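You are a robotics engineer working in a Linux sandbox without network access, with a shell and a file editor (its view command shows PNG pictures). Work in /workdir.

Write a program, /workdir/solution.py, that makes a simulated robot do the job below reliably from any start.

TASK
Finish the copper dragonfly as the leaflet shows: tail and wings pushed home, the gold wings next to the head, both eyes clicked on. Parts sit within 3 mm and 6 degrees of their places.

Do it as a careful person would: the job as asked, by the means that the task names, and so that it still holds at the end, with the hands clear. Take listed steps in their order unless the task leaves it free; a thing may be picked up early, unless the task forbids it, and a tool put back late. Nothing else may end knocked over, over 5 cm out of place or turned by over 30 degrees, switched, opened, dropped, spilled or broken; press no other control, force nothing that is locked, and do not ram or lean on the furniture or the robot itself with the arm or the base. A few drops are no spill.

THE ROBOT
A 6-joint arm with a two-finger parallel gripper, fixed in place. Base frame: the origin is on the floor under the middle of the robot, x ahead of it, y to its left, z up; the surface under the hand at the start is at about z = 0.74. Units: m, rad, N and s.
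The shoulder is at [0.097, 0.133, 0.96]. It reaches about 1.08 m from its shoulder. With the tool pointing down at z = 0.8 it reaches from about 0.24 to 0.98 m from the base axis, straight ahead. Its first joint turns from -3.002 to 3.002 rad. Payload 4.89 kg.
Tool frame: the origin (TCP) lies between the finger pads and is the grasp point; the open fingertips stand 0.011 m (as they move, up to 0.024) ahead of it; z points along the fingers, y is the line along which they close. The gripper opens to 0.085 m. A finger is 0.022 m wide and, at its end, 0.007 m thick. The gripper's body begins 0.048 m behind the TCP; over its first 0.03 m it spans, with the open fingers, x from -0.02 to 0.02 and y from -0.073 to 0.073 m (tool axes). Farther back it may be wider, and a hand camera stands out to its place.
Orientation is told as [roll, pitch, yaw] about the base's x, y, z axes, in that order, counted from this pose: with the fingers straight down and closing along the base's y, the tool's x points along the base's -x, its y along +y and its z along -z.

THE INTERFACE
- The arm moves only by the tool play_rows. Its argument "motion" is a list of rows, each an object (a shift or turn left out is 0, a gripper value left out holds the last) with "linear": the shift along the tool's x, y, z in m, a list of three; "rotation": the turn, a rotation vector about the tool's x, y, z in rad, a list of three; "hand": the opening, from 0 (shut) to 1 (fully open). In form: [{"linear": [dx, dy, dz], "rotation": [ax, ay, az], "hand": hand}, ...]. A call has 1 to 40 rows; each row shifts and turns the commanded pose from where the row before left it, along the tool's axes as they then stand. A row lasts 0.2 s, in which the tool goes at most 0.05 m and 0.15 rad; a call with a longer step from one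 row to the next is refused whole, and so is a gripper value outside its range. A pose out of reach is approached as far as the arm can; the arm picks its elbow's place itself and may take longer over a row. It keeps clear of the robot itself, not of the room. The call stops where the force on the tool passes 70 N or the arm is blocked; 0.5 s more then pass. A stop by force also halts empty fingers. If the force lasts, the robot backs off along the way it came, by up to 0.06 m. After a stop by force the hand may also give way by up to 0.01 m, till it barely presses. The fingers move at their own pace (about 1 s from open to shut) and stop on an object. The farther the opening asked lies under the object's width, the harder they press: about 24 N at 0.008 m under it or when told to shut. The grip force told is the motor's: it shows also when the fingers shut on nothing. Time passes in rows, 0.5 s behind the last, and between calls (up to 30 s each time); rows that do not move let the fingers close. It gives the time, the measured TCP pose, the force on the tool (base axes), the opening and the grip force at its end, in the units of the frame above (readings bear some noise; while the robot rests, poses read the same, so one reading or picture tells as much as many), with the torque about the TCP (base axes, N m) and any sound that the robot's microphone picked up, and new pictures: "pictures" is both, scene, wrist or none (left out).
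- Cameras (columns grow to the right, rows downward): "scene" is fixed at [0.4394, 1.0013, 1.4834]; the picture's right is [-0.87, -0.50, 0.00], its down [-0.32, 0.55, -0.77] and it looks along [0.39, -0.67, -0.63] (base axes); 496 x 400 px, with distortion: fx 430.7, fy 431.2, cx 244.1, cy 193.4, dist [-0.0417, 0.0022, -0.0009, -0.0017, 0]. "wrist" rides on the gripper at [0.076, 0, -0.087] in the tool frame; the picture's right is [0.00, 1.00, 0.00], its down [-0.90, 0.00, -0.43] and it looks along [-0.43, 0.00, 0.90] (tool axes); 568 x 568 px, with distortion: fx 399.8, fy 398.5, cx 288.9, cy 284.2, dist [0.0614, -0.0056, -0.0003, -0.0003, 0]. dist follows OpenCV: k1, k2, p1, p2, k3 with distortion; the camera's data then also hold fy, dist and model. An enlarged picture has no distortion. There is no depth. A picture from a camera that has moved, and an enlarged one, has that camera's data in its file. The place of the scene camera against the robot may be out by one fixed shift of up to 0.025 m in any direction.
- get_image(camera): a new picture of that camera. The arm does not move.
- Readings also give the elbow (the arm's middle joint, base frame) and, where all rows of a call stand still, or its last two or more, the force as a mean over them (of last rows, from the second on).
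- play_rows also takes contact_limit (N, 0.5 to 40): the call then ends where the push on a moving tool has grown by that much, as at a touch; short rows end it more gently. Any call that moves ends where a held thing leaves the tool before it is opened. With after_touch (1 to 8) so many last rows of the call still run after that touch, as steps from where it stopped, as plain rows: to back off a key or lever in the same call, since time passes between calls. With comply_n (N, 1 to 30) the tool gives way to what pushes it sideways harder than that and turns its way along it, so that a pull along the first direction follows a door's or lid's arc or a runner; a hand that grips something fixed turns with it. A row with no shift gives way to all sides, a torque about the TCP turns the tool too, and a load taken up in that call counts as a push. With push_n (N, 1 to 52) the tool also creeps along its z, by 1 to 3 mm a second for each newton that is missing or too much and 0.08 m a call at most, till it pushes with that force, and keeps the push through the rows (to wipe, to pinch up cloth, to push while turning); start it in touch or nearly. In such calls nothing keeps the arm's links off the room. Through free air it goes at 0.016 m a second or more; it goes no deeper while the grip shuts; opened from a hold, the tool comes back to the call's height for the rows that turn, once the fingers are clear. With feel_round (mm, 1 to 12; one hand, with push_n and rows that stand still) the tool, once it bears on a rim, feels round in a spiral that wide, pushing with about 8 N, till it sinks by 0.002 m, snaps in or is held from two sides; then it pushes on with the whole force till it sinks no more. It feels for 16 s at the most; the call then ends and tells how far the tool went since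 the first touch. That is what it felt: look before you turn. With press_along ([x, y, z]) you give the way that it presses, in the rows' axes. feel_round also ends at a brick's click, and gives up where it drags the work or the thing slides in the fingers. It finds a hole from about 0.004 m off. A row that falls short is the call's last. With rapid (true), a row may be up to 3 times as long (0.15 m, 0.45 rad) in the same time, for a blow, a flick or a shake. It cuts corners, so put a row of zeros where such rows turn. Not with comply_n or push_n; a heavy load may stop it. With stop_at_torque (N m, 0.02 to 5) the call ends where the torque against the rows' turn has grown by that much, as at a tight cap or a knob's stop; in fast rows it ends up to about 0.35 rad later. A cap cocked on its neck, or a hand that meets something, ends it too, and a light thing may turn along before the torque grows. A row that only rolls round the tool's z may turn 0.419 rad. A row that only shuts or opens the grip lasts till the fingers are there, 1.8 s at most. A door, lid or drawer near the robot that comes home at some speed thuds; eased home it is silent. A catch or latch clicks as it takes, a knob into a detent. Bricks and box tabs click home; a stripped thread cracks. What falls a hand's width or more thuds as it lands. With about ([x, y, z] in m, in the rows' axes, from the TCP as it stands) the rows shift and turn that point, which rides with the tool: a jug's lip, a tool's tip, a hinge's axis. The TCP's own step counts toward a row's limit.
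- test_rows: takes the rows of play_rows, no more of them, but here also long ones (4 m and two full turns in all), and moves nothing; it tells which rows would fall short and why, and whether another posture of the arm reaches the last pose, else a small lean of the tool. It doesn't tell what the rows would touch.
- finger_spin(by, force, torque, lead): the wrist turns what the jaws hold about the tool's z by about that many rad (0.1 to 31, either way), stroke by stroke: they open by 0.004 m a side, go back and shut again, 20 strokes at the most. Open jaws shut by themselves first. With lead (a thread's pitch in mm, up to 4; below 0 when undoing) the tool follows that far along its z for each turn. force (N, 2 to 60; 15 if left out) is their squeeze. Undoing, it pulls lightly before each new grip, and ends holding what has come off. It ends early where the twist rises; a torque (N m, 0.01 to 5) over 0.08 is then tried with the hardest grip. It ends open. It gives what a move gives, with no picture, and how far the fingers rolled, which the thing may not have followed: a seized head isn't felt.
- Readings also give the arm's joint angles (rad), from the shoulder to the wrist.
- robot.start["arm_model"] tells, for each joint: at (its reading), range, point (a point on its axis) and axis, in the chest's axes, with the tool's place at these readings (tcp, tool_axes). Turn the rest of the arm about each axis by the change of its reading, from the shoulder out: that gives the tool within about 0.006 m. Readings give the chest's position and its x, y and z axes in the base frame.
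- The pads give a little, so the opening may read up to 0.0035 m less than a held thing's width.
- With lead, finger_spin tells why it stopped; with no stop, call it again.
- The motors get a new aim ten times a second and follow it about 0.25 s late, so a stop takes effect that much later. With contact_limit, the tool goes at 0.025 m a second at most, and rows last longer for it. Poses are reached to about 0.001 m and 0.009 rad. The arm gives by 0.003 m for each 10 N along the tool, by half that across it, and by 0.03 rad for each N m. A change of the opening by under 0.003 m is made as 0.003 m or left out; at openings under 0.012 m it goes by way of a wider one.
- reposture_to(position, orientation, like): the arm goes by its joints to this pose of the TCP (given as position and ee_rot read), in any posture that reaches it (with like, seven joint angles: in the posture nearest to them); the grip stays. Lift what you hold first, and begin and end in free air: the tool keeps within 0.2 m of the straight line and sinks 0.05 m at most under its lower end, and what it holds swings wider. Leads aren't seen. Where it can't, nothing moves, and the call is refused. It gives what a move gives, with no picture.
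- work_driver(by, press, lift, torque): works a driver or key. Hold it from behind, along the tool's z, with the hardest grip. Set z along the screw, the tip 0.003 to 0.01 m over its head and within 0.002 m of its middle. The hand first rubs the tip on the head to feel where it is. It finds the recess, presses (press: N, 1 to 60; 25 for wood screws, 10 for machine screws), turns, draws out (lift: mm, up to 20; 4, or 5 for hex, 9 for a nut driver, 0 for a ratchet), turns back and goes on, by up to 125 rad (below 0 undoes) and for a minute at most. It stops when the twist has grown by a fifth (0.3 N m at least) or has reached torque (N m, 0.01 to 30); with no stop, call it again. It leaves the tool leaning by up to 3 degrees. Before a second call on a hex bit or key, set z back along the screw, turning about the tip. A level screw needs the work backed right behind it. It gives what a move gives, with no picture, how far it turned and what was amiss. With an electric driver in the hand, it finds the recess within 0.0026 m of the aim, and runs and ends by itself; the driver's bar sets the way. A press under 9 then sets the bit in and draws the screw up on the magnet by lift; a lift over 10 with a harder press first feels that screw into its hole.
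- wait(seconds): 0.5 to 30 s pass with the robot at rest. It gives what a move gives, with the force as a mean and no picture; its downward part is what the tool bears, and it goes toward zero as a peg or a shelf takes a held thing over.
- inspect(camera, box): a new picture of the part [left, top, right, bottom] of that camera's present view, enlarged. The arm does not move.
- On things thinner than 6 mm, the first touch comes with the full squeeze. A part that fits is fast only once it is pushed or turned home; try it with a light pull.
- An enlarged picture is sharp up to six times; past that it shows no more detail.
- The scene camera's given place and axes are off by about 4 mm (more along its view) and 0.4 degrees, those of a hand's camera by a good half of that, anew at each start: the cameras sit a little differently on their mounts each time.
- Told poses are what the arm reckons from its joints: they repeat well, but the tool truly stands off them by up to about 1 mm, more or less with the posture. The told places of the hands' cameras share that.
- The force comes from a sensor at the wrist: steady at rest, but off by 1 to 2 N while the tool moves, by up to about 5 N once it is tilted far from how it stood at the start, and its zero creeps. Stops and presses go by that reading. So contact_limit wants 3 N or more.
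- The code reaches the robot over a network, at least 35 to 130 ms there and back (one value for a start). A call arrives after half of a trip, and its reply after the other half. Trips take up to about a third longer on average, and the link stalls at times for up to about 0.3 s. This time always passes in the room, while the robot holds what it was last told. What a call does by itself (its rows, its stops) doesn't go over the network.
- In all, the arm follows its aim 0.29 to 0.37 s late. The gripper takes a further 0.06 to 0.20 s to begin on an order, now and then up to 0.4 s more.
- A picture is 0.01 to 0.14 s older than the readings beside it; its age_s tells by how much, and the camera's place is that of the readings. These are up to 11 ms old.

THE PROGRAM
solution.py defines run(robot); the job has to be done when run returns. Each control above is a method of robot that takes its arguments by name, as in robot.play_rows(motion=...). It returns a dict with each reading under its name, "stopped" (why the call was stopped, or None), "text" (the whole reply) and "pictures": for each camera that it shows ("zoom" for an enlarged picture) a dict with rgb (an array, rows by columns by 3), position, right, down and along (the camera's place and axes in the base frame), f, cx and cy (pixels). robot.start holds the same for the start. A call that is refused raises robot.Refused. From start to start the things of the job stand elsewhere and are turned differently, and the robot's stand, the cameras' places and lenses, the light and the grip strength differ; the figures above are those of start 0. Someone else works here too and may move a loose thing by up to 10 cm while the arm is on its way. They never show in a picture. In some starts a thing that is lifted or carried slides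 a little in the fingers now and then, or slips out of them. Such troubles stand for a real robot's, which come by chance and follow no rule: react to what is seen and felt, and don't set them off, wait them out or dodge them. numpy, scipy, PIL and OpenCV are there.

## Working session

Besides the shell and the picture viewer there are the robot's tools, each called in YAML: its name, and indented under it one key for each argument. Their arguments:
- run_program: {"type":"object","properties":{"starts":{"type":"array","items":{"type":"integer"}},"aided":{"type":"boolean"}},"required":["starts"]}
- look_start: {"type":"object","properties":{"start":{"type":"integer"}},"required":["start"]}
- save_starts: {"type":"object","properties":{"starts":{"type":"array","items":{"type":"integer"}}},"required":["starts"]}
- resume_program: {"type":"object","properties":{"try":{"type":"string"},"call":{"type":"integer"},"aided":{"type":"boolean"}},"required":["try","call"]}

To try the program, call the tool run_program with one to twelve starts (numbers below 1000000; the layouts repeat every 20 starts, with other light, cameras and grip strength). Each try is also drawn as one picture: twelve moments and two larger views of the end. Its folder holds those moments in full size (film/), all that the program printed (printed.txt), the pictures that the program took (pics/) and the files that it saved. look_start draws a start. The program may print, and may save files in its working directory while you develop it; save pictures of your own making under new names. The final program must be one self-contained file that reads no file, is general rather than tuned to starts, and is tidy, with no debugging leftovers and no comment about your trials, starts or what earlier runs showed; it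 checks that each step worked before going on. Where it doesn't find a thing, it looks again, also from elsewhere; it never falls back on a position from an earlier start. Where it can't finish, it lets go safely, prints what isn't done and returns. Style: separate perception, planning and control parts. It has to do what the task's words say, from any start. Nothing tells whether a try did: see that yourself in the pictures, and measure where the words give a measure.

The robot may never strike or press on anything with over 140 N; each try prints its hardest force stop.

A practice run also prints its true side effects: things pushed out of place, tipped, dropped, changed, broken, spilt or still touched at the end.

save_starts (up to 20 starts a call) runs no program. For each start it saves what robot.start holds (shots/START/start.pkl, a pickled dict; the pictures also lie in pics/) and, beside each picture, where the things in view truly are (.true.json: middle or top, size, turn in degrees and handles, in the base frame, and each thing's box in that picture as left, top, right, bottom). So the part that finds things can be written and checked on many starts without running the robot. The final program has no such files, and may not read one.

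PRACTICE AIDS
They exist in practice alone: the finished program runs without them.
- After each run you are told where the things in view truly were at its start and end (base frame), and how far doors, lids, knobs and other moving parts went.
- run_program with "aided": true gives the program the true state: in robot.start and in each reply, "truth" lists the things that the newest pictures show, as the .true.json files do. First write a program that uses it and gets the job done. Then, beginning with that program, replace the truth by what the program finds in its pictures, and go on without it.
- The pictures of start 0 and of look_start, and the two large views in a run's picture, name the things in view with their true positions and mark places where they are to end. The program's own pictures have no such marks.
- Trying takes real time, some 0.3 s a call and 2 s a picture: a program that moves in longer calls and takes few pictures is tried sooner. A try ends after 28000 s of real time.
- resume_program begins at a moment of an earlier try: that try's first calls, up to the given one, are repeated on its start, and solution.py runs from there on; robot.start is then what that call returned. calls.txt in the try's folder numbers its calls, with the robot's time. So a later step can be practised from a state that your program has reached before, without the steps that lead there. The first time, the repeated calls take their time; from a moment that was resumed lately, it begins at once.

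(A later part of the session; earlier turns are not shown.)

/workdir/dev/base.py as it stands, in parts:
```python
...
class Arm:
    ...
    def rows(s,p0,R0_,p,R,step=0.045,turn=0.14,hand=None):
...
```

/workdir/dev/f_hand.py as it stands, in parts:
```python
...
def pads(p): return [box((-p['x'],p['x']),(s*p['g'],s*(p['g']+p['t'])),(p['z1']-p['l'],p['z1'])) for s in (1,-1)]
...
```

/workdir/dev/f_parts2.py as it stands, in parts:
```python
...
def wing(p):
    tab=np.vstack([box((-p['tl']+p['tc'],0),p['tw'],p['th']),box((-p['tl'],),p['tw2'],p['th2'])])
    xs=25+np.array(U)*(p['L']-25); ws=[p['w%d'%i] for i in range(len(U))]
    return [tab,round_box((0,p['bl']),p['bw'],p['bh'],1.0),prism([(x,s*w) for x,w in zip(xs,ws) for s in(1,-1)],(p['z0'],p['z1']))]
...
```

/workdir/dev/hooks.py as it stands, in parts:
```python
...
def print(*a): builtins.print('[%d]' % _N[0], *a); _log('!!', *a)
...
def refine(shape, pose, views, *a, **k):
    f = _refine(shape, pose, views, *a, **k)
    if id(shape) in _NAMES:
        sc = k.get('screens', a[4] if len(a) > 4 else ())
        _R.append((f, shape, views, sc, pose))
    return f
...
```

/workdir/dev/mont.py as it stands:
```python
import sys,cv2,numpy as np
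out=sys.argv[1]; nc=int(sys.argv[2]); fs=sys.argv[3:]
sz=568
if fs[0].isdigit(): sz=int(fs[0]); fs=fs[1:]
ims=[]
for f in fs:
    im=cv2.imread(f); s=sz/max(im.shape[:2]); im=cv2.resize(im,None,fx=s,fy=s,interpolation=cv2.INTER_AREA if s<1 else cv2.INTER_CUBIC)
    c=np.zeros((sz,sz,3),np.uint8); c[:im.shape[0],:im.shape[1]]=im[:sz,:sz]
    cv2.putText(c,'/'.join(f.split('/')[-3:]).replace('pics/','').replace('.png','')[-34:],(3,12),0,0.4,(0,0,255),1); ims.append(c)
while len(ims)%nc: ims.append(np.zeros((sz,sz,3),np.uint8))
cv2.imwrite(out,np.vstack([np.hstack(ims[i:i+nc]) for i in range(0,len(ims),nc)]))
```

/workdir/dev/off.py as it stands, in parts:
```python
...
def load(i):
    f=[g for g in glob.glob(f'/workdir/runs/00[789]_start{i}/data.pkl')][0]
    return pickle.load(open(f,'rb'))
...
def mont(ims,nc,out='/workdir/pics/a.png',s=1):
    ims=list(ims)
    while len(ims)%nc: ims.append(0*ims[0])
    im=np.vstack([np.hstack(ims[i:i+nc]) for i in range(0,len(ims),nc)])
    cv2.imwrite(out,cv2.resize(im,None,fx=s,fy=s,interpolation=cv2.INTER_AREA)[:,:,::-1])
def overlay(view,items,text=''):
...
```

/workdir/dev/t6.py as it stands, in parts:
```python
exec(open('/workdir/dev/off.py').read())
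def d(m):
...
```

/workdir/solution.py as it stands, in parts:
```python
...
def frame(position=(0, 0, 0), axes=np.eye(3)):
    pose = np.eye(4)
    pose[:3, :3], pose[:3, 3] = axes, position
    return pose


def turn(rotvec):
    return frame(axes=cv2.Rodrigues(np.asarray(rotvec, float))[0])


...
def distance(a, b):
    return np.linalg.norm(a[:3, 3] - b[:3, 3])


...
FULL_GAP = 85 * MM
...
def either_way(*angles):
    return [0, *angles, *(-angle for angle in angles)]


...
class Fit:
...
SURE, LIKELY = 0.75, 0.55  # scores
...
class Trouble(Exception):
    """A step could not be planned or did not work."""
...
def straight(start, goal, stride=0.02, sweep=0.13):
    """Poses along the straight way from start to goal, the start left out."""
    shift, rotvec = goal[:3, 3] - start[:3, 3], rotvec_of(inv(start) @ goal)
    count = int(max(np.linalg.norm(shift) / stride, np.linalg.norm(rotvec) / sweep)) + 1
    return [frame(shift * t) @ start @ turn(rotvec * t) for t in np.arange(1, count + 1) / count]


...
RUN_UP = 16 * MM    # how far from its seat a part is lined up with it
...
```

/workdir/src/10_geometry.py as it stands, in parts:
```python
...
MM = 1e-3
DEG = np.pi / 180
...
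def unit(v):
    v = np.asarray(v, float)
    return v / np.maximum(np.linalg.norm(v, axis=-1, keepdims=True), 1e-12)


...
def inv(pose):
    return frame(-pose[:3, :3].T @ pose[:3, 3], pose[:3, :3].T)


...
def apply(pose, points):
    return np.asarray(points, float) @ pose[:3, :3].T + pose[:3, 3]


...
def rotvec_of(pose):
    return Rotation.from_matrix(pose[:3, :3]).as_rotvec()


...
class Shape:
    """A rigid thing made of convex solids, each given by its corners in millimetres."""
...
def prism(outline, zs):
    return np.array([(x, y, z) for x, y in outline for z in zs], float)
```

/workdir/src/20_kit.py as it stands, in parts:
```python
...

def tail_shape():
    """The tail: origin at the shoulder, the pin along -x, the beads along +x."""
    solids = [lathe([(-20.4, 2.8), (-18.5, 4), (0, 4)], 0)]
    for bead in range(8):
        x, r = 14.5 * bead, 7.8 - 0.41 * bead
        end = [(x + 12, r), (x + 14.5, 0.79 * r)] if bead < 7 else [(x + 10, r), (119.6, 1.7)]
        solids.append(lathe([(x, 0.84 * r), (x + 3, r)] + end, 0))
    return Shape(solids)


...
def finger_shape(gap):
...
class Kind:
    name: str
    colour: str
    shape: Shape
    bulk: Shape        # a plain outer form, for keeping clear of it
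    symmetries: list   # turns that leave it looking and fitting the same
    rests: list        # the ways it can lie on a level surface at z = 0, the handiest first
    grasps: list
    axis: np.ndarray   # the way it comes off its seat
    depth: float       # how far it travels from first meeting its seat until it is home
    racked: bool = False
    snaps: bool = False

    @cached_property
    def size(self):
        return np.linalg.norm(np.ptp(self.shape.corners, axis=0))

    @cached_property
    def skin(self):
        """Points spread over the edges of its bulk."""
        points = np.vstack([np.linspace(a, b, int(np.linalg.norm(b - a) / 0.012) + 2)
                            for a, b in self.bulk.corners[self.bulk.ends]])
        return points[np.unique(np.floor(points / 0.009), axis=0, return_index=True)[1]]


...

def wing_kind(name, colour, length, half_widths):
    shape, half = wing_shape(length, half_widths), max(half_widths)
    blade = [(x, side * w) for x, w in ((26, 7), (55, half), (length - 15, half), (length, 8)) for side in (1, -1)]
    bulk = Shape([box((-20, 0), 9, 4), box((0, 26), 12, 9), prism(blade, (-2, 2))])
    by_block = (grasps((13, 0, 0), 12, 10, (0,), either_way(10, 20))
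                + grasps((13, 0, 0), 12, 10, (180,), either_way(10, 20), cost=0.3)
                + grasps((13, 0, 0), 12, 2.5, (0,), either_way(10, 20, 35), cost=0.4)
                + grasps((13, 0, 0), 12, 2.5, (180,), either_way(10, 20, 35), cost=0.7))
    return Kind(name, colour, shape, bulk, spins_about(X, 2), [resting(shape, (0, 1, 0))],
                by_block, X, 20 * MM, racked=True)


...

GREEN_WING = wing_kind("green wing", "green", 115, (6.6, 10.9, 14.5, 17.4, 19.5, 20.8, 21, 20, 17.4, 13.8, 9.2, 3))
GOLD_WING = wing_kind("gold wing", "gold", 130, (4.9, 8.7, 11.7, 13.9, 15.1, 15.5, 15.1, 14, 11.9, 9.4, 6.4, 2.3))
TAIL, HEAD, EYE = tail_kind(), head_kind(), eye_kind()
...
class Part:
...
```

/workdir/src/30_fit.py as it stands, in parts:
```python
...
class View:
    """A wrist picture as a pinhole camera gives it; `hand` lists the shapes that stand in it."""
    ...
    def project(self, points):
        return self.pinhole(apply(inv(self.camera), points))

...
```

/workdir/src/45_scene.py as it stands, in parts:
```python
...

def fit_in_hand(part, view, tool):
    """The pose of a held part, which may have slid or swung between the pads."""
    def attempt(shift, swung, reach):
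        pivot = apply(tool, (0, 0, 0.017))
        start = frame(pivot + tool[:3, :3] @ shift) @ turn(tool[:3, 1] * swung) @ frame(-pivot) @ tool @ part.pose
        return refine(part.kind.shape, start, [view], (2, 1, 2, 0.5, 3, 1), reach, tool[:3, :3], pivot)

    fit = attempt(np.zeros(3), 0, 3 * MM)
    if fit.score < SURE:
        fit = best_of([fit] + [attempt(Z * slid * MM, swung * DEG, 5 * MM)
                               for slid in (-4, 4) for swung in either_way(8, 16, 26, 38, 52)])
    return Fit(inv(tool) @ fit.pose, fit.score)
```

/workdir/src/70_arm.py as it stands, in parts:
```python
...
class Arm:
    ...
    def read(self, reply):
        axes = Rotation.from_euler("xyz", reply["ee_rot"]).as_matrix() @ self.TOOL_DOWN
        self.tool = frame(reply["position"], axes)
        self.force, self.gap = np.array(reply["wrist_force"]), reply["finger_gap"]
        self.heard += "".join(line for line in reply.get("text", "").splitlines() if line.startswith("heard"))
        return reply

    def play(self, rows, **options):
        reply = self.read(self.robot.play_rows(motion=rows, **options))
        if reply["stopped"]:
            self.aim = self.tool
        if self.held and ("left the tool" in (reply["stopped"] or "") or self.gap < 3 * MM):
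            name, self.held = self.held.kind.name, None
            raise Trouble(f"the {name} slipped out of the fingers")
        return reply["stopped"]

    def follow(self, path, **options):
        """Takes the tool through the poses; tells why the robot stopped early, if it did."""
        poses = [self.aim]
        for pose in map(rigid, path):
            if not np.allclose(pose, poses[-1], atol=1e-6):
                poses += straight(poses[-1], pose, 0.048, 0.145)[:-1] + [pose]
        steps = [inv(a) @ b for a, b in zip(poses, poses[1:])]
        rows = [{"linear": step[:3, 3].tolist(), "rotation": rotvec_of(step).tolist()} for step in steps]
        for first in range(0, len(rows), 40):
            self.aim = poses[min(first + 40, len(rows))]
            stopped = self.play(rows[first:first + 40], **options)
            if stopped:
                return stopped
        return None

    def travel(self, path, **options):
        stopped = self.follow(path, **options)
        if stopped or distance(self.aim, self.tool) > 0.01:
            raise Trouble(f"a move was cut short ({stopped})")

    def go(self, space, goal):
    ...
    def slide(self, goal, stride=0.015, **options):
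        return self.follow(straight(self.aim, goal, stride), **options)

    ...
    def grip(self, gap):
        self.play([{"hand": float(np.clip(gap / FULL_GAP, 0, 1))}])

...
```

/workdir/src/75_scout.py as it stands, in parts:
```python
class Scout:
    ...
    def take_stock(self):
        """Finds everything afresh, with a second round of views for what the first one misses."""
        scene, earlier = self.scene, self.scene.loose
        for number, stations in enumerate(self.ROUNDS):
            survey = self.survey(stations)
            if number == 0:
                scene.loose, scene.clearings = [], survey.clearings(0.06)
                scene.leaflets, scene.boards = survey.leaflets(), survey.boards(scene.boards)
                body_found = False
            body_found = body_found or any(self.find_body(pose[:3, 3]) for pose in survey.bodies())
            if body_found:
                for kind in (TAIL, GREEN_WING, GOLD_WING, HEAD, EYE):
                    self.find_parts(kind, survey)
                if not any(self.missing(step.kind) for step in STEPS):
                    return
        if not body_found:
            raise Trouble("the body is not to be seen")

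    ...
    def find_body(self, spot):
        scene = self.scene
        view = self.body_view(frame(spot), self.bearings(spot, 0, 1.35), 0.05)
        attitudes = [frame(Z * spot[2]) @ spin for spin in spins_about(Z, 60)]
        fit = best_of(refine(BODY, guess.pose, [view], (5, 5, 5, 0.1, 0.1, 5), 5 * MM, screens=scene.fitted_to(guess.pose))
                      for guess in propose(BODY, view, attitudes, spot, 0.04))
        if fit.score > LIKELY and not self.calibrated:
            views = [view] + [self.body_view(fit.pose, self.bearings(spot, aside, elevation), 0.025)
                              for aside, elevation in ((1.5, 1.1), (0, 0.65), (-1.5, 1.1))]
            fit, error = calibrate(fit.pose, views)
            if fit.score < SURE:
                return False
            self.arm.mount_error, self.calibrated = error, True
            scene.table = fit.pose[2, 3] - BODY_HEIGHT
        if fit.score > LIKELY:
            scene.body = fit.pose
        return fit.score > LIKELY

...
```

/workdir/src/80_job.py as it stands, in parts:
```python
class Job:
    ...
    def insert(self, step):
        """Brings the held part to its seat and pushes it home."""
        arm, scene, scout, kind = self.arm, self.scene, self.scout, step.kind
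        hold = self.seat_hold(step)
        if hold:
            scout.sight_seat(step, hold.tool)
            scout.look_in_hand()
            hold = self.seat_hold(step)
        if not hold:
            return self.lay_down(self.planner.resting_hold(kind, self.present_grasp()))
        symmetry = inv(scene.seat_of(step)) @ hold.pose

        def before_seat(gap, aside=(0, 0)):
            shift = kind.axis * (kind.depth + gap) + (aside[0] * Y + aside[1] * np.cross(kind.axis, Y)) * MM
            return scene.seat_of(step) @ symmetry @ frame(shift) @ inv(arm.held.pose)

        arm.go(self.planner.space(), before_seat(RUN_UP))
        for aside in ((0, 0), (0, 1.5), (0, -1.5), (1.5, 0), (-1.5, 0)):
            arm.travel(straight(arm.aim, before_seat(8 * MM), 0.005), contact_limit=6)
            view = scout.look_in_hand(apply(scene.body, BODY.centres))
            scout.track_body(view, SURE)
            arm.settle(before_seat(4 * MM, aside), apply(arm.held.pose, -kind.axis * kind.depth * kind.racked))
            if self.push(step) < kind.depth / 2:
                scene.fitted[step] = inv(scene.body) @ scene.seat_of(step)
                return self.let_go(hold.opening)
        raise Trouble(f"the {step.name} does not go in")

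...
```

```bash
cd /workdir && cat runs/014_start4/log.txt | cut -c1-220; cat dev/off.py
```

```text
[13] survey
[21] find_body True s=0.94 n=[406] x4 [745. -15. 880.] 0.7408138255591109
[25] find_part tail False s=0.39 n=[214] x15 [ 779.4 -637.5  770. ]
[29] find_part tail True s=0.90 n=[261] x7 [ 817.3 -238.8  770. ] [ 821.8 -230.6  774.6] z [-0.0, 0.06, 1.0]
[33] find_part green wing True s=0.94 n=[238, 203] x7 [ 730.9 -238.8  770. ] [ 737.  -218.5  775.4] z [0.0, 0.0, 1.0]
[37] find_part green wing True s=0.92 n=[234] x7 [609.9 260.8 770. ] [608.5 252.3 774.8] z [-0.0, -0.01, 1.0]
[41] find_part gold wing True s=0.95 n=[243] x7 [523.7 261.3 770. ] [523.2 255.8 775.2] z [-0.0, -0.04, 1.0]
[45] find_part gold wing True s=0.98 n=[243, 207] x7 [ 647.9 -232.1  770. ] [ 652.  -216.7  775.2] z [0.0, 0.02, 1.0]
[49] find_part head False s=0.30 n=[208] x15 [ 786.5 -651.3  755. ]
[53] find_part head True s=0.86 n=[262, 235] x7 [699.5 234.7 755. ] [702.5 235.3 773.3] z [0.01, -0.0, 1.0]
[57] find_part eye True s=0.85 n=[67] x7 [565.7 -68.3 755. ] [570.2 -68.  750. ] z [0.0, 0.02, 1.0]
[61] find_part eye True s=0.97 n=[67, 66] x7 [620.2 -66.4 755. ] [625.6 -65.5 748.8] z [-0.01, -0.01, 1.0]
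[61] TAKE tail 0 cost 1.2 
[63]   part tail  s=0.85 n=[296] x1 [ 0.   0.1 -0. ] [ 0.  0. -0.]
[67]   part tail  s=0.88 n=[384] x1 [-0.  -0.4  0. ] [ 0.   0.2 -0.1]
[75]   held True s=0.84 n=[367] x1 [0.2 1.1 0.1] [-0.   0.1 -0.3] gap 14.4
[77]   body True s=0.95 n=[513] x1 [-0.3  0.1  0.1] [-0.  0. -0.]
[78]   held True s=0.91 n=[363] x1 [ 1.2 -0.6 -0.3] [ 0.  -0.3 -0.1] gap 14.4
[82]   held True s=0.88 n=[279] x1 [ 0.1 -0.2 -0.3] [ 0.  -0.1  0.2] gap 14.4
[82]   body True s=0.94 n=[155] x1 [-0.  -0.1  0. ] [-0. -0.  0.]
[87]     stop: stopped in row 28: the force on the tool changed by as much as was asked; the commanded po 
[87] PUSH tail 0.6 [ 0.6 -0.  -0. ] F [ 1.3 -0.7 -0.1]  35.7 stopped in row 28: the force on the tool changed by as much as was ask
[91]   body True s=0.93 n=[381] x1 [-0.2 -0.2  0.2] [ 0. -0. -0.]
[91]   fitted tail True s=0.92 n=[38] x1 [ 0.3 -0.  -0. ] [-0.   0.  -0.2]
[91] TAKE green wing 10 cost 1.5 
[93]   part green wing  s=0.88 n=[277] x1 [ 0.1  0.2 -0.2] [ 0.1  0.  -0. ]
[97]   part green wing  s=0.94 n=[221] x1 [ 0.   0.2 -0.3] [ 0.1  0.3 -0. ]
[102]   held True s=0.75 n=[120] x1 [ 0.4  0.6 -0.3] [-0.  -0.2  0.1] gap 12.0
[104]   body True s=0.93 n=[422] x1 [ 0.3  0.2 -0.3] [-0. -0.  0.]
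[105]   held True s=0.74 n=[105] x23 [1.  0.5 2.8] [  0.1 -15.9   1.4] gap 12.0
[109]   held True s=0.80 n=[74] x1 [-0.5  0.2  1. ] [0.1 1.  0.3] gap 12.0
[109]   body True s=0.92 n=[308] x1 [-0.   0.3 -0. ] [ 0. -0.  0.]
[114]     stop: stopped in row 13: the force on the tool changed by as much as was asked; the commanded po 
[114] PUSH left green wing 14.6 [14.6  0.  -1. ] F [ 0.3 -0.4 -0.1]  35.6 stopped in row 13: the force on the tool changed by as much as was ask
[116]   held True s=0.77 n=[77] x1 [-0.3 -0.3  0.3] [0.  0.2 0.2] gap 12.0
[116]   body True s=0.92 n=[312] x1 [ 0.1 -0.1 -0. ] [-0. -0. -0.]
[119]     stop: stopped in row 13: the force on the tool changed by as much as was asked; the commanded po 
[119] PUSH left green wing 14.3 [14.3  0.2 -0.6] F [ 1.  -0.  -3.1]  35.6 stopped in row 13: the force on the tool changed by as much as was ask
[121]   held True s=0.76 n=[75] x1 [ 0.3 -0.2  0.5] [-0.  -0.1 -0. ] gap 12.0
[121]   body True s=0.90 n=[310] x1 [ 0.1  0.2 -0. ] [-0. -0. -0.]
[124]     stop: stopped in row 10: the force on the tool changed by as much as was asked; the commanded po 
[124] PUSH left green wing 17.3 [17.3 -0.2 -0.5] F [-1.  -2.5  0.9]  35.9 stopped in row 10: the force on the tool changed by as much as was ask
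[126]   held True s=0.76 n=[75] x1 [-0.6 -0.2  0.1] [-0.1 -0.1 -0.1] gap 12.0
[126]   body True s=0.94 n=[314] x1 [ 0.1 -0.2 -0.1] [-0. -0.  0.]
[131]     stop: stopped in row 11: the force on the tool changed by as much as was asked; the commanded po 
[131] PUSH left green wing 17.8 [17.8 -0.  -0.8] F [ 3.  -3.3  0.3]  36.8 stopped in row 11: the force on the tool changed by as much as was ask
[133]   held True s=0.80 n=[75] x1 [ 0.2  0.7 -0.4] [-0.  -0.3  0.1] gap 12.0
[133]   body True s=0.92 n=[311] x1 [-0.3  0.   0. ] [-0. -0.  0.]
[137]     stop: stopped in row 13: the force on the tool changed by as much as was asked; the commanded po 
[137] PUSH left green wing 14.9 [14.9 -0.3 -0.4] F [ 1.7  0.7 -0.1]  35.8 stopped in row 13: the force on the tool changed by as much as was ask
[137] !! Looking again, as the left green wing does not go in.
[138]     stop: stopped in row 1: the force on the tool changed by as much as was asked; the commanded pos 
[138] !! Looking again, as a move was cut short (stopped in row 1: the force on the tool changed by as much as was asked; the commanded pose now lies on the row's line, as far along as the tool got).
[139]     stop: stopped in row 1: the force on the tool changed by as much as was asked; the commanded pos 
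[139] !! Looking again, as a move was cut short (stopped in row 1: the force on the tool changed by as much as was asked; the commanded pose now lies on the row's line, as far along as the tool got).
[140]     stop: stopped in row 1: the force on the tool changed by as much as was asked; the commanded pos 
[140] !! Looking again, as a move was cut short (stopped in row 1: the force on the tool changed by as much as was asked; the commanded pose now lies on the row's line, as far along as the tool got).
[141]     stop: stopped in row 1: the force on the tool changed by as much as was asked; the commanded pos 
[141] !! Looking again, as a move was cut short (stopped in row 1: the force on the tool changed by as much as was asked; the commanded pose now lies on the row's line, as far along as the tool got).
[142]     stop: stopped in row 1: the force on the tool changed by as much as was asked; the commanded pos 
[142] !! Looking again, as a move was cut short (stopped in row 1: the force on the tool changed by as much as was asked; the commanded pose now lies on the row's line, as far along as the tool got).
[143]     stop: stopped in row 2: the force on the tool changed by as much as was asked; the commanded pos 
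[143] !! Looking again, as a move was cut short (stopped in row 2: the force on the tool changed by as much as was asked; the commanded pose now lies on the row's line, as far along as the tool got).
[146]   held True s=0.75 n=[93] x23 [-0.5 -0.9 -4.8] [-0.2 -1.9 -0.9] gap 12.0
[148]     stop: stopped in row 10: the force on the tool changed by as much as was asked; the commanded po 
[155] find_part green wing True s=0.87 n=[224] x7 [ 607.5 -420.   752.1] [ 608.3 -421.1  744.6] z [-0.04, -0.01, 1.0]
[155] !! lay_down  
[156] !! Not done: left green wing, right green wing, left gold wing, right gold wing, head, left eye, right eye.
import glob,pickle,sys,time
for _f in sorted(glob.glob('/workdir/src/*.py')): exec(compile(open(_f).read(),_f,'exec'))
np.set_printoptions(precision=2,suppress=True,linewidth=200)
def load(i):
    f=[g for g in glob.glob(f'/workdir/runs/00[789]_start{i}/data.pkl')][0]
    return pickle.load(open(f,'rb'))
def start(i): return pickle.load(open(f'/workdir/shots/{i}/start.pkl','rb'))
def mont(ims,nc,out='/workdir/pics/a.png',s=1):
    ims=list(ims)
    while len(ims)%nc: ims.append(0*ims[0])
    im=np.vstack([np.hstack(ims[i:i+nc]) for i in range(0,len(ims),nc)])
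    cv2.imwrite(out,cv2.resize(im,None,fx=s,fy=s,interpolation=cv2.INTER_AREA)[:,:,::-1])
def overlay(view,items,text=''):
    im=view.rgb.copy()
    for shape,pose in items:
        _,px,n=view.outline(shape,pose)
        if len(px):
            ok=np.abs(view.edges_near(px,n,4)).min(1)<1.3
            for q,o in zip(px,ok): cv2.circle(im,tuple(np.round(q*16).astype(int)),22,(0,255,255) if o else (255,0,0),-1,cv2.LINE_AA,4)
    cv2.putText(im,text,(5,25),0,0.8,(255,0,255),2)
    return im
def mkview(p,tool,gap,err=np.eye(4)): return View(p,err,[(finger_shape(gap),tool)])
KIND={'narrow gold wing':GOLD_WING,'broad green wing':GREEN_WING,'jointed tail':TAIL,'dragonfly head':HEAD,'bead eye':EYE}
def true_scene(i):
    import os
    T,log=load(i); sc=Scene()
    for t in T:
        P=frame([*t['centre'][:2],.74])@turn(Z*t['yaw']*DEG); n=t['name']
        if 'body' in n: sc.body=frame(Z*.14)@P@turn(-Z*np.pi/2)
        elif 'board' in n: sc.boards.append((board_bulk(1 if 'tail' in n else -1),P))
        elif 'leaf' in n: sc.leaflets.append((LEAFLET_BULK,P@frame((0,-.095,0))@turn(Z*np.pi/2)))
        else:
            k=KIND[n]
            if k.racked: A=frame(Z*.034)
            else: A=frame(Z*(.018 if t['foot_top_z'][0]>.75 else 0))@(turn(Z*np.pi*(i!=15))@k.rests[1] if t['tilt']>40 else k.rests[0])
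            sc.loose.append(Part(k,P@frame(-apply(A,k.shape.middle)*(1,1,0))@A))
    f=f'/tmp/clear{i}.npy'
    if not os.path.exists(f): np.save(f,Survey([mkview(p,t,g) for tag,p,t,g in log[:3]],0.74).clearings(0.06))
    sc.clearings=np.load(f)
    return sc
```

```bash
cd /workdir && R=runs/014_start4 && python dev/mont.py pics/a.png 3 568 $R/o075_th.jpg $R/o078_th.jpg $R/o082_th.jpg $R/o102_th.jpg $R/o105_th.jpg $R/o109_th.jpg; grep -n "" $R/calls.txt | sed -n '100,116p' | cut -c1-200
```

```text
100:100 202.1 s play_rows
101:101 203.6 s play_rows
102:102 203.8 s inspect
103:103 208.3 s play_rows
104:104 208.4 s inspect
105:105 208.7 s inspect
106:106 211.0 s play_rows
107:107 214.3 s play_rows
108:108 215.5 s play_rows
109:109 215.6 s inspect
110:110 216.7 s play_rows
111:111 217.7 s play_rows
112:112 218.7 s play_rows
113:113 219.7 s play_rows
114:114 223.0 s play_rows
115:115 224.4 s play_rows
116:116 224.5 s inspect
```

View /workdir/pics/a.png

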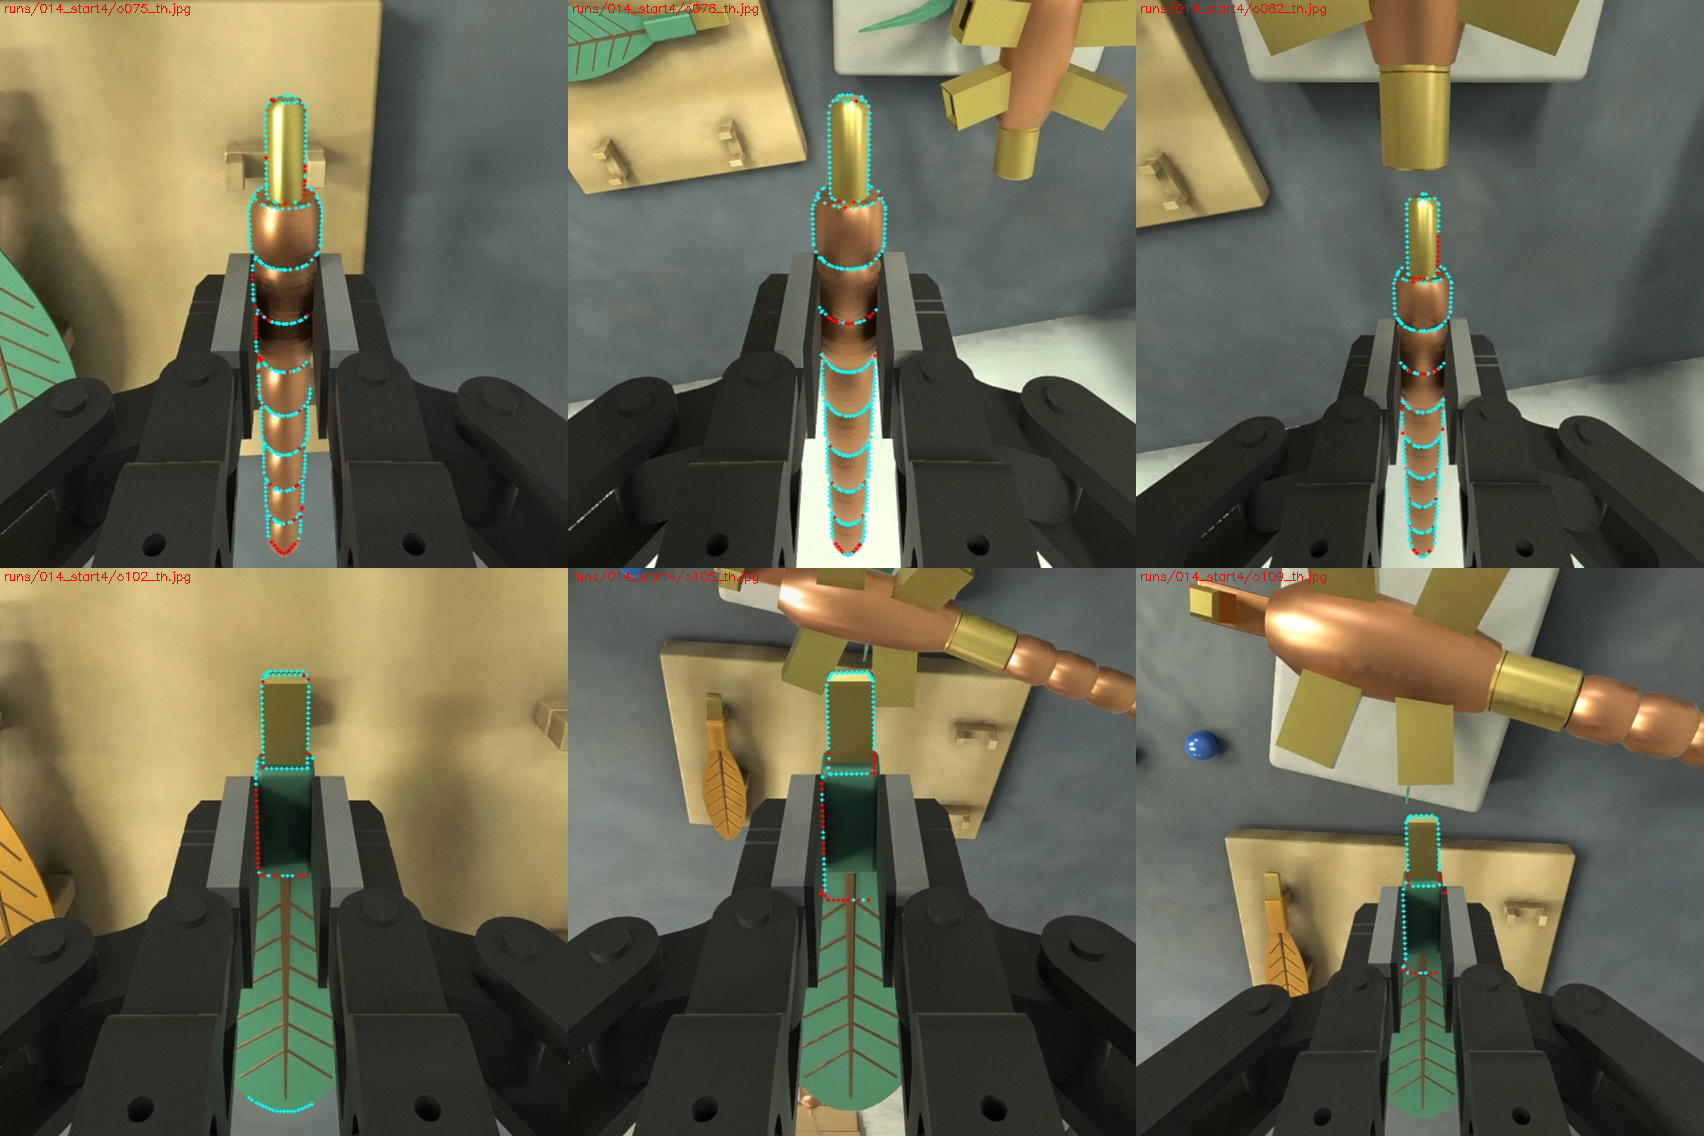

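```bash
cd /workdir && ls -ld --time-style=full-iso runs/008_start*/data.pkl | awk '{print $7,$9}'; cat >> dev/off.py <<'EOF'
KN={k.name:k for k in (TAIL,GREEN_WING,GOLD_WING,HEAD,EYE)}
class Run:
    def __init__(s,name):
        s.V,s.F=pickle.load(open(glob.glob(f'/workdir/runs/{name}/views.pkl')[0],'rb'))
    def view(s,n,held=False):
        p,tool,gap,err,h=s.V[n]
        p={**p,'rgb':cv2.imdecode(p['rgb'],1)}
        v=View(p,err,[(finger_shape(gap),tool)]+([(KN[h[0]].shape,tool@h[1])] if held and h else []))
        v.tool,v.gap,v.held=tool,gap,(Part(KN[h[0]],h[1]) if h else None)
        return v
    def fit(s,n,tag=None): return [f for f in s.F if n in f[2] and (tag is None or f[0]==tag)][0]
EOF
cat > dev/t7.py <<'EOF'
exec(open('/workdir/dev/off.py').read())
R=Run('014_start4'); ims=[]
for n in (97,93,39,43):
    f=R.fit(n); v=R.view(n); print(f[1])
    xs=np.arange(15,135,.1); ys=np.arange(-22,22,.1)
    G=np.stack(np.meshgrid(xs,ys,[0.5]),-1)[:,:,0]*MM
    px=v.project(apply(f[4],G)).astype(np.float32)
    im=cv2.remap(v.rgb,px,None,cv2.INTER_CUBIC)
    for x in range(20,135,10): cv2.line(im,((x-15)*10,0),((x-15)*10,12),(255,0,0)); cv2.putText(im,str(x),((x-15)*10,25),0,.4,(255,0,0))
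    ims.append(im)
mont([ims[0],ims[2],ims[3]],1)
EOF
python dev/t7.py
```

```text
01:38:19.330892312 runs/008_start1/data.pkl
01:37:55.426893386 runs/008_start10/data.pkl
01:38:19.506892304 runs/008_start2/data.pkl
01:37:53.230893484 runs/008_start3/data.pkl
01:37:26.098894703 runs/008_start4/data.pkl
01:37:25.818894715 runs/008_start5/data.pkl
01:37:53.250893483 runs/008_start6/data.pkl
01:37:51.218893575 runs/008_start7/data.pkl
01:37:28.606894590 runs/008_start8/data.pkl
01:37:27.934894620 runs/008_start9/data.pkl
green wing
green wing
gold wing
gold wing
```

View /workdir/pics/a.png

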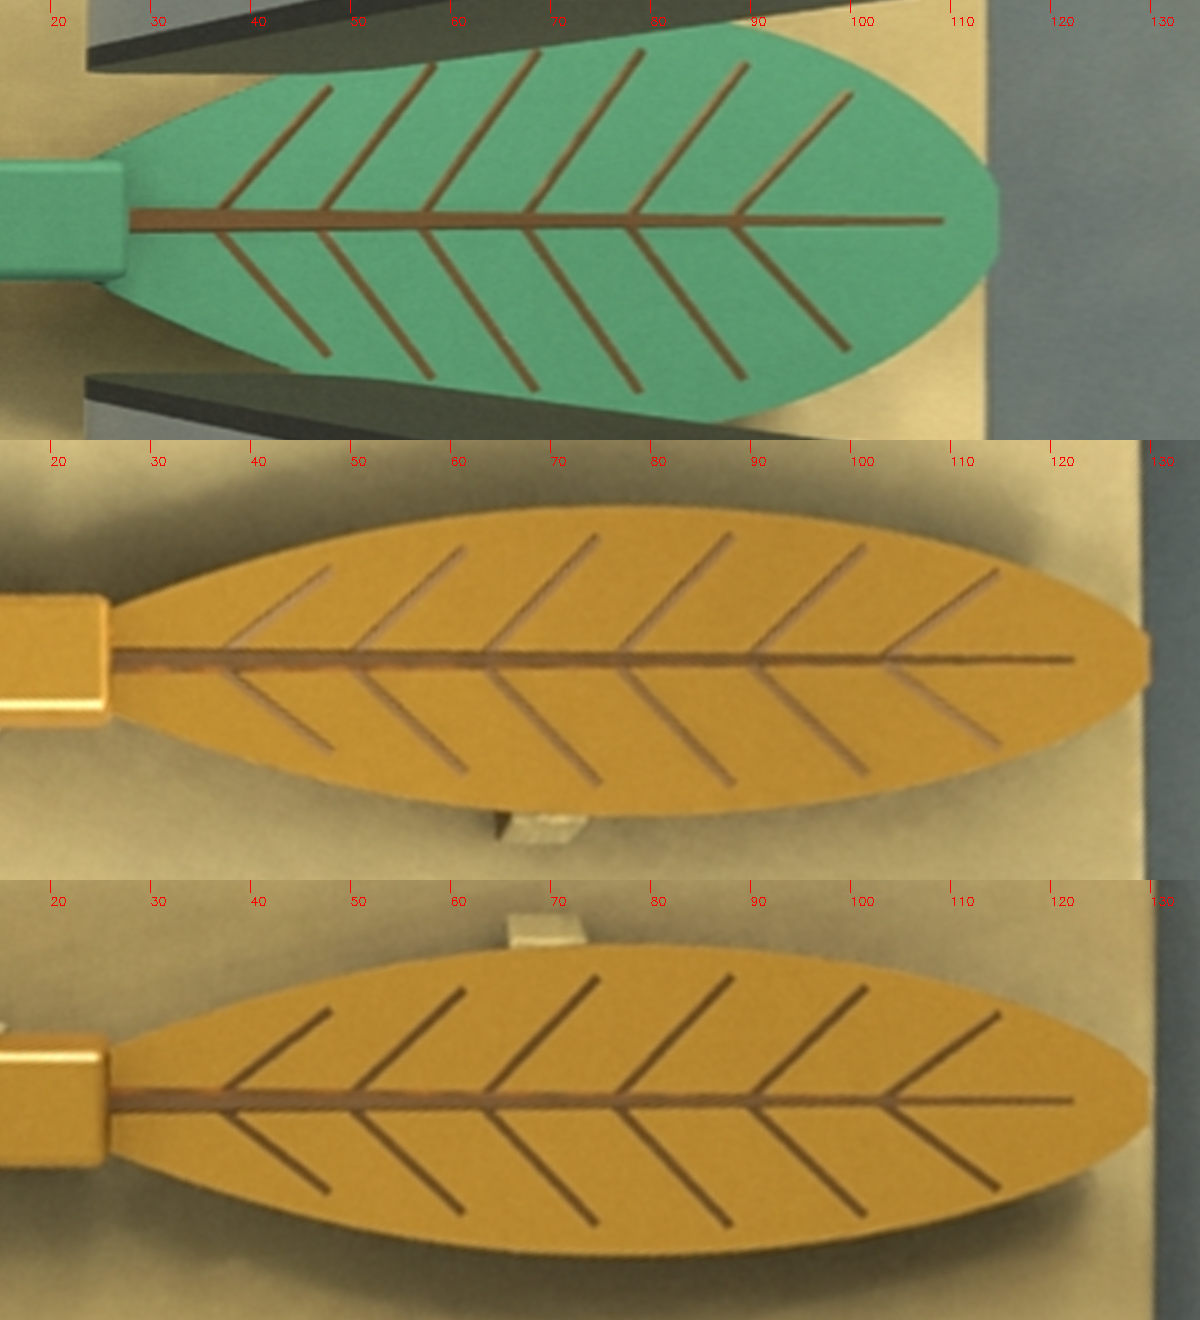

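```bash
cd /workdir && python - <<'EOF'
import re
p='src/20_kit.py'; s=open(p).read()
s=s.replace('''def tail_shape():''','''def veined(wing, length, spans):
    """The wing with the pairs of veins on its blade, which reach out by the spans."""
    veins = []
    for (root, span), side in itertools.product(zip(np.linspace(36, length - 27, 6), spans), (1, -1)):
        ends, across = np.array([(root + 1.5, span / 8), (root + 12, span)]), unit((span, -12)) / 2
        veins.append(prism(np.vstack([ends + across, ends - across]) * (1, side), (-0.7, 0.7)))
    return Shape([solid / MM for solid in wing.solids] + veins)


def tail_shape():''')
s=s.replace('''    racked: bool = False
    snaps: bool = False
''','''    racked: bool = False
    snaps: bool = False
    close_up: Shape = None  # the shape with details that show only from near by
''')
s=s.replace('def wing_kind(name, colour, length, half_widths):','def wing_kind(name, colour, length, half_widths, veins):')
s=s.replace('''                by_block, X, 20 * MM, racked=True)''','''                by_block, X, 20 * MM, racked=True, close_up=veined(shape, length, veins))''')
s=s.replace('''17.4, 13.8, 9.2, 3))''','''17.4, 13.8, 9.2, 3),
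                       (13.4, 15.8, 17, 17, 15.8, 13))''')
s=s.replace('''11.9, 9.4, 6.4, 2.3))''','''11.9, 9.4, 6.4, 2.3),
                      (9.2, 11.3, 12.4, 12.5, 11.4, 8.8))''')
open(p,'w').write(s)
EOF
cat > dev/t8.py <<'EOF'
exec(open('/workdir/dev/off.py').read())
R=Run('014_start4'); ims=[]
def d(a,b):
    e=inv(a)@b; return '%s %s'%(e[:3,3]/MM,rotvec_of(e)/DEG)
p0=R.view(102).held
for n in (102,105,109,116,121,126,133,146):
    v=R.view(n); tool=v.tool
    for sh in (p0.kind.shape,p0.kind.close_up):
        t=time.time()
        f=refine(sh,tool@p0.pose,[v],(2,1,2,.5,3,1),3*MM,tool[:3,:3],apply(tool,(0,0,.017)))
        print(n,'%.2f'%f.score,d(tool@p0.pose,f.pose),'%.2f'%(time.time()-t))
    ims.append(overlay(v,[(sh,f.pose)],str(n)))
mont(ims[:3]+ims[-3:],3)
EOF
python dev/t8.py
```

```text
102 0.75 [ 0.43  0.63 -0.32] [-0.03 -0.16  0.05] 0.03
102 0.88 [ 0.72  0.65 -1.01] [-0.09 -0.35  0.16] 0.08
105 0.67 [ 0.07  0.82 -0.47] [ 0.04 -0.28  0.  ] 0.03
105 0.81 [ 1.05  0.83 -0.91] [-0.   -0.08  0.13] 0.07
109 0.76 [ 0.55  0.92 -0.65] [-0.   -0.14  0.05] 0.03
109 0.84 [ 0.67  0.96 -0.91] [-0.05 -0.22  0.12] 0.06
116 0.79 [ 0.38  0.62 -0.81] [-0.03 -0.13  0.09] 0.02
116 0.83 [ 0.53  0.63 -1.12] [-0.08 -0.22  0.1 ] 0.05
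121 0.85 [ 0.53  0.37 -0.26] [ 0.04 -0.01  0.03] 0.02
121 0.86 [ 0.82  0.38 -0.87] [-0.05 -0.19  0.08] 0.06
126 0.87 [ 0.08  0.13 -0.59] [ 0.01 -0.15  0.04] 0.03
126 0.86 [ 0.27  0.16 -1.02] [-0.07 -0.25  0.13] 0.05
133 0.73 [ 0.34  0.86 -0.89] [ 0.03 -0.1   0.03] 0.02
133 0.80 [ 0.52  0.89 -1.26] [-0.05 -0.21  0.1 ] 0.06
146 0.55 [-0.39 -0.12  0.67] [ 0.   -0.53  0.01] 0.03
146 0.30 [-0.22  0.    0.29] [-0.04 -0.72  0.69] 0.06
```

View /workdir/pics/a.png

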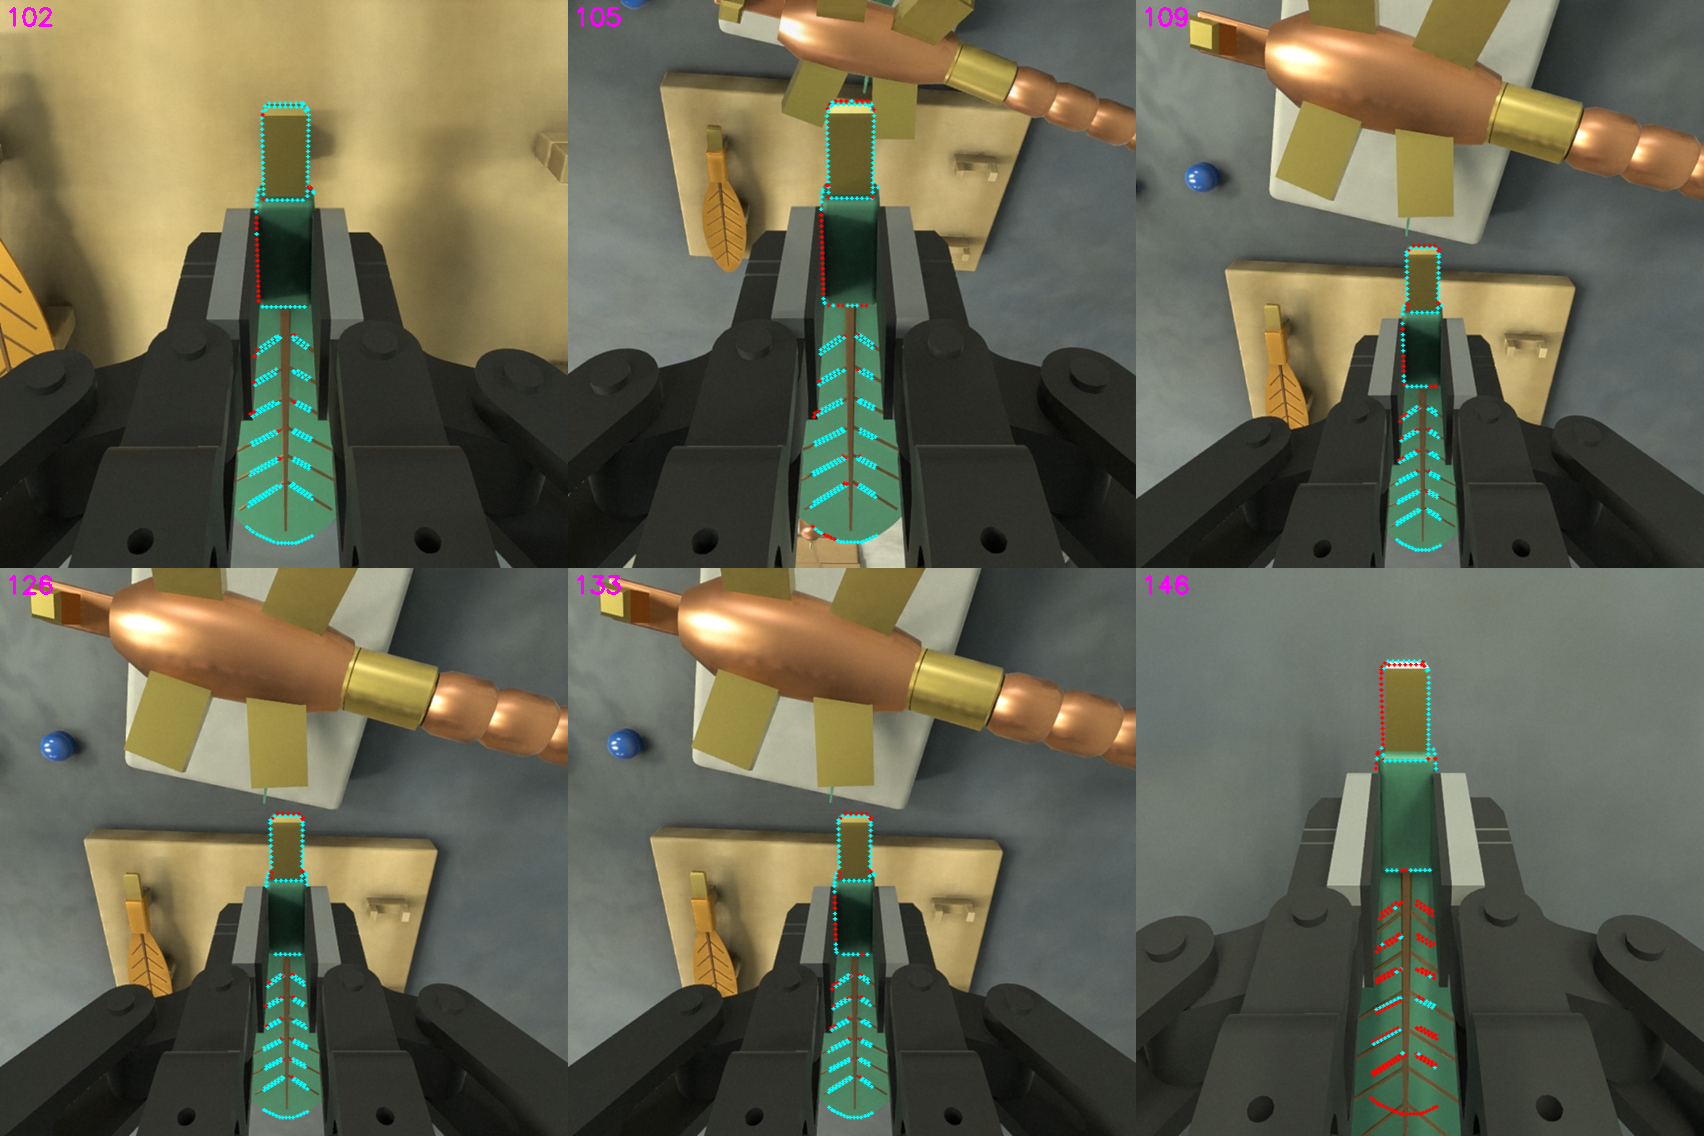

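```bash
cd /workdir && python - <<'EOF'
def sub(p,a,b):
    s=open(p).read(); assert s.count(a)==1,(p,a,s.count(a)); open(p,'w').write(s.replace(a,b))
s=open('src/45_scene.py').read()
i=s.index('def fit_in_hand')
s=s[:i]+'''def fit_in_hand(part, view, tool):
    """The pose of a held part, which may have slid or swung between the pads."""
    shape, pivot = part.kind.close_up or part.kind.shape, apply(tool, (0, 0, 0.017))

    def attempt(slid, swung):
        start = frame(pivot + tool[:3, 2] * slid) @ turn(tool[:3, 1] * swung) @ frame(-pivot) @ tool @ part.pose
        return refine(shape, start, [view], (2, 1, 2, 0.5, 3, 1), 3 * MM, tool[:3, :3], pivot)

    best = unmoved = attempt(0, 0)
    for swung, slid in itertools.product(either_way(*range(5, 61, 5)), (0, 4, -4)):
        if best.score > SURE:
            break
        fit = attempt(slid * MM, swung * DEG)
        if fit.score > max(best.score, unmoved.score + 0.15):
            best = fit
    return Fit(inv(tool) @ best.pose, best.score)
'''
open('src/45_scene.py','w').write(s)
sub('src/70_arm.py','''    def play(self, rows, **options):
        reply = self.read(self.robot.play_rows(motion=rows, **options))
        if reply["stopped"]:
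            self.aim = self.tool
        if self.held and ("left the tool" in (reply["stopped"] or "") or self.gap < 3 * MM):
            name, self.held = self.held.kind.name, None
            raise Trouble(f"the {name} slipped out of the fingers")
        return reply["stopped"]
''','''    def play(self, rows, poses, **options):
        """Plays rows that lead through the poses, keeping track of the pose that the robot aims at."""
        stopped = self.read(self.robot.play_rows(motion=rows, **options))["stopped"] or ""
        self.aim = poses[-1]
        if "row's line" in stopped:
            line = [pose for a, b in zip(poses, poses[1:]) for pose in straight(a, b, 0.3 * MM, 0.003)]
            self.aim = min(line, key=lambda pose: np.linalg.norm((pose - self.tool) * (0.03, 0.03, 0.03, 1)))
        elif stopped:
            self.aim = self.tool
        if self.held and ("left the tool" in stopped or self.gap < 3 * MM):
            name, self.held = self.held.kind.name, None
            raise Trouble(f"the {name} slipped out of the fingers")
        return bool(stopped)
''')
sub('src/70_arm.py','''        """Takes the tool through the poses; tells why the robot stopped early, if it did."""''','''        """Takes the tool through the poses; true if the robot stopped on the way."""''')
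sub('src/70_arm.py','''        for first in range(0, len(rows), 40):
            self.aim = poses[min(first + 40, len(rows))]
            stopped = self.play(rows[first:first + 40], **options)
            if stopped:
                return stopped
        return None

    def travel(self, path, **options):
        stopped = self.follow(path, **options)
        if stopped or distance(self.aim, self.tool) > 0.01:
            raise Trouble(f"a move was cut short ({stopped})")
''','''        return any(self.play(rows[k:k + 40], poses[k:k + 41], **options) for k in range(0, len(rows), 40))

    def travel(self, path, **options):
        if self.follow(path, **options) or distance(self.aim, self.tool) > 0.01:
            raise Trouble("a move was cut short")
''')
sub('src/70_arm.py','''self.play([{"hand": float(np.clip(gap / FULL_GAP, 0, 1))}])''','''self.play([{"hand": float(np.clip(gap / FULL_GAP, 0, 1))}], [self.aim] * 2)''')
sub('src/80_job.py','''        raise Trouble(f"the {step.name} does not go in")''','''        arm.slide(before_seat(RUN_UP), 0.005)
        raise Trouble(f"the {step.name} does not go in")''')
sub('src/75_scout.py','scene, earlier = self.scene, self.scene.loose','scene = self.scene')
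EOF
cat > dev/ed.py <<'EOF'
def sub(p,a,b):
    p='/workdir/'+p
    s=open(p).read(); assert s.count(a)==1,(p,a,s.count(a)); open(p,'w').write(s.replace(a,b))
def block(p,start,end,new):
    """replace from start marker up to (not including) end marker (None: to the end)"""
    p='/workdir/'+p
    s=open(p).read(); assert s.count(start)==1,(p,start,s.count(start)); i=s.index(start); j=len(s) if end is None else s.index(end,i+1)
    open(p,'w').write(s[:i]+new+s[j:])
EOF
sed -i "s/^_NAMES = .*/_NAMES = {id(BODY): 'body', **{id(sh): k.name for k in (TAIL, GREEN_WING, GOLD_WING, HEAD, EYE) for sh in (k.shape, k.close_up) if sh}}/" dev/hooks.py
cat > dev/t8.py <<'EOF'
exec(open('/workdir/dev/off.py').read())
R=Run('014_start4'); ims=[]
def d(a,b):
    e=inv(a)@b; return '%s %s'%(e[:3,3]/MM,rotvec_of(e)/DEG)
p0=R.view(102).held
for n in (105,146):
    v=R.view(n); t=time.time()
    f=fit_in_hand(p0,v,v.tool)
    print(n,'%.2f'%f.score,d(p0.pose,f.pose),'%.2f'%(time.time()-t))
EOF
python dev/t8.py; echo '#!/bin/sh
cd /workdir && cat src/*.py dev/hooks.py > solution.py && python -c "import ast;ast.parse(open(\"solution.py\").read())"' > dev/build.sh; chmod +x dev/build.sh; dev/build.sh
```

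```text
105 0.81 [ 1.05  0.83 -0.91] [-0.   -0.08  0.13] 0.07
146 0.88 [ 2.52  0.13 -5.84] [  0.09 -13.85  -0.08] 2.56
```

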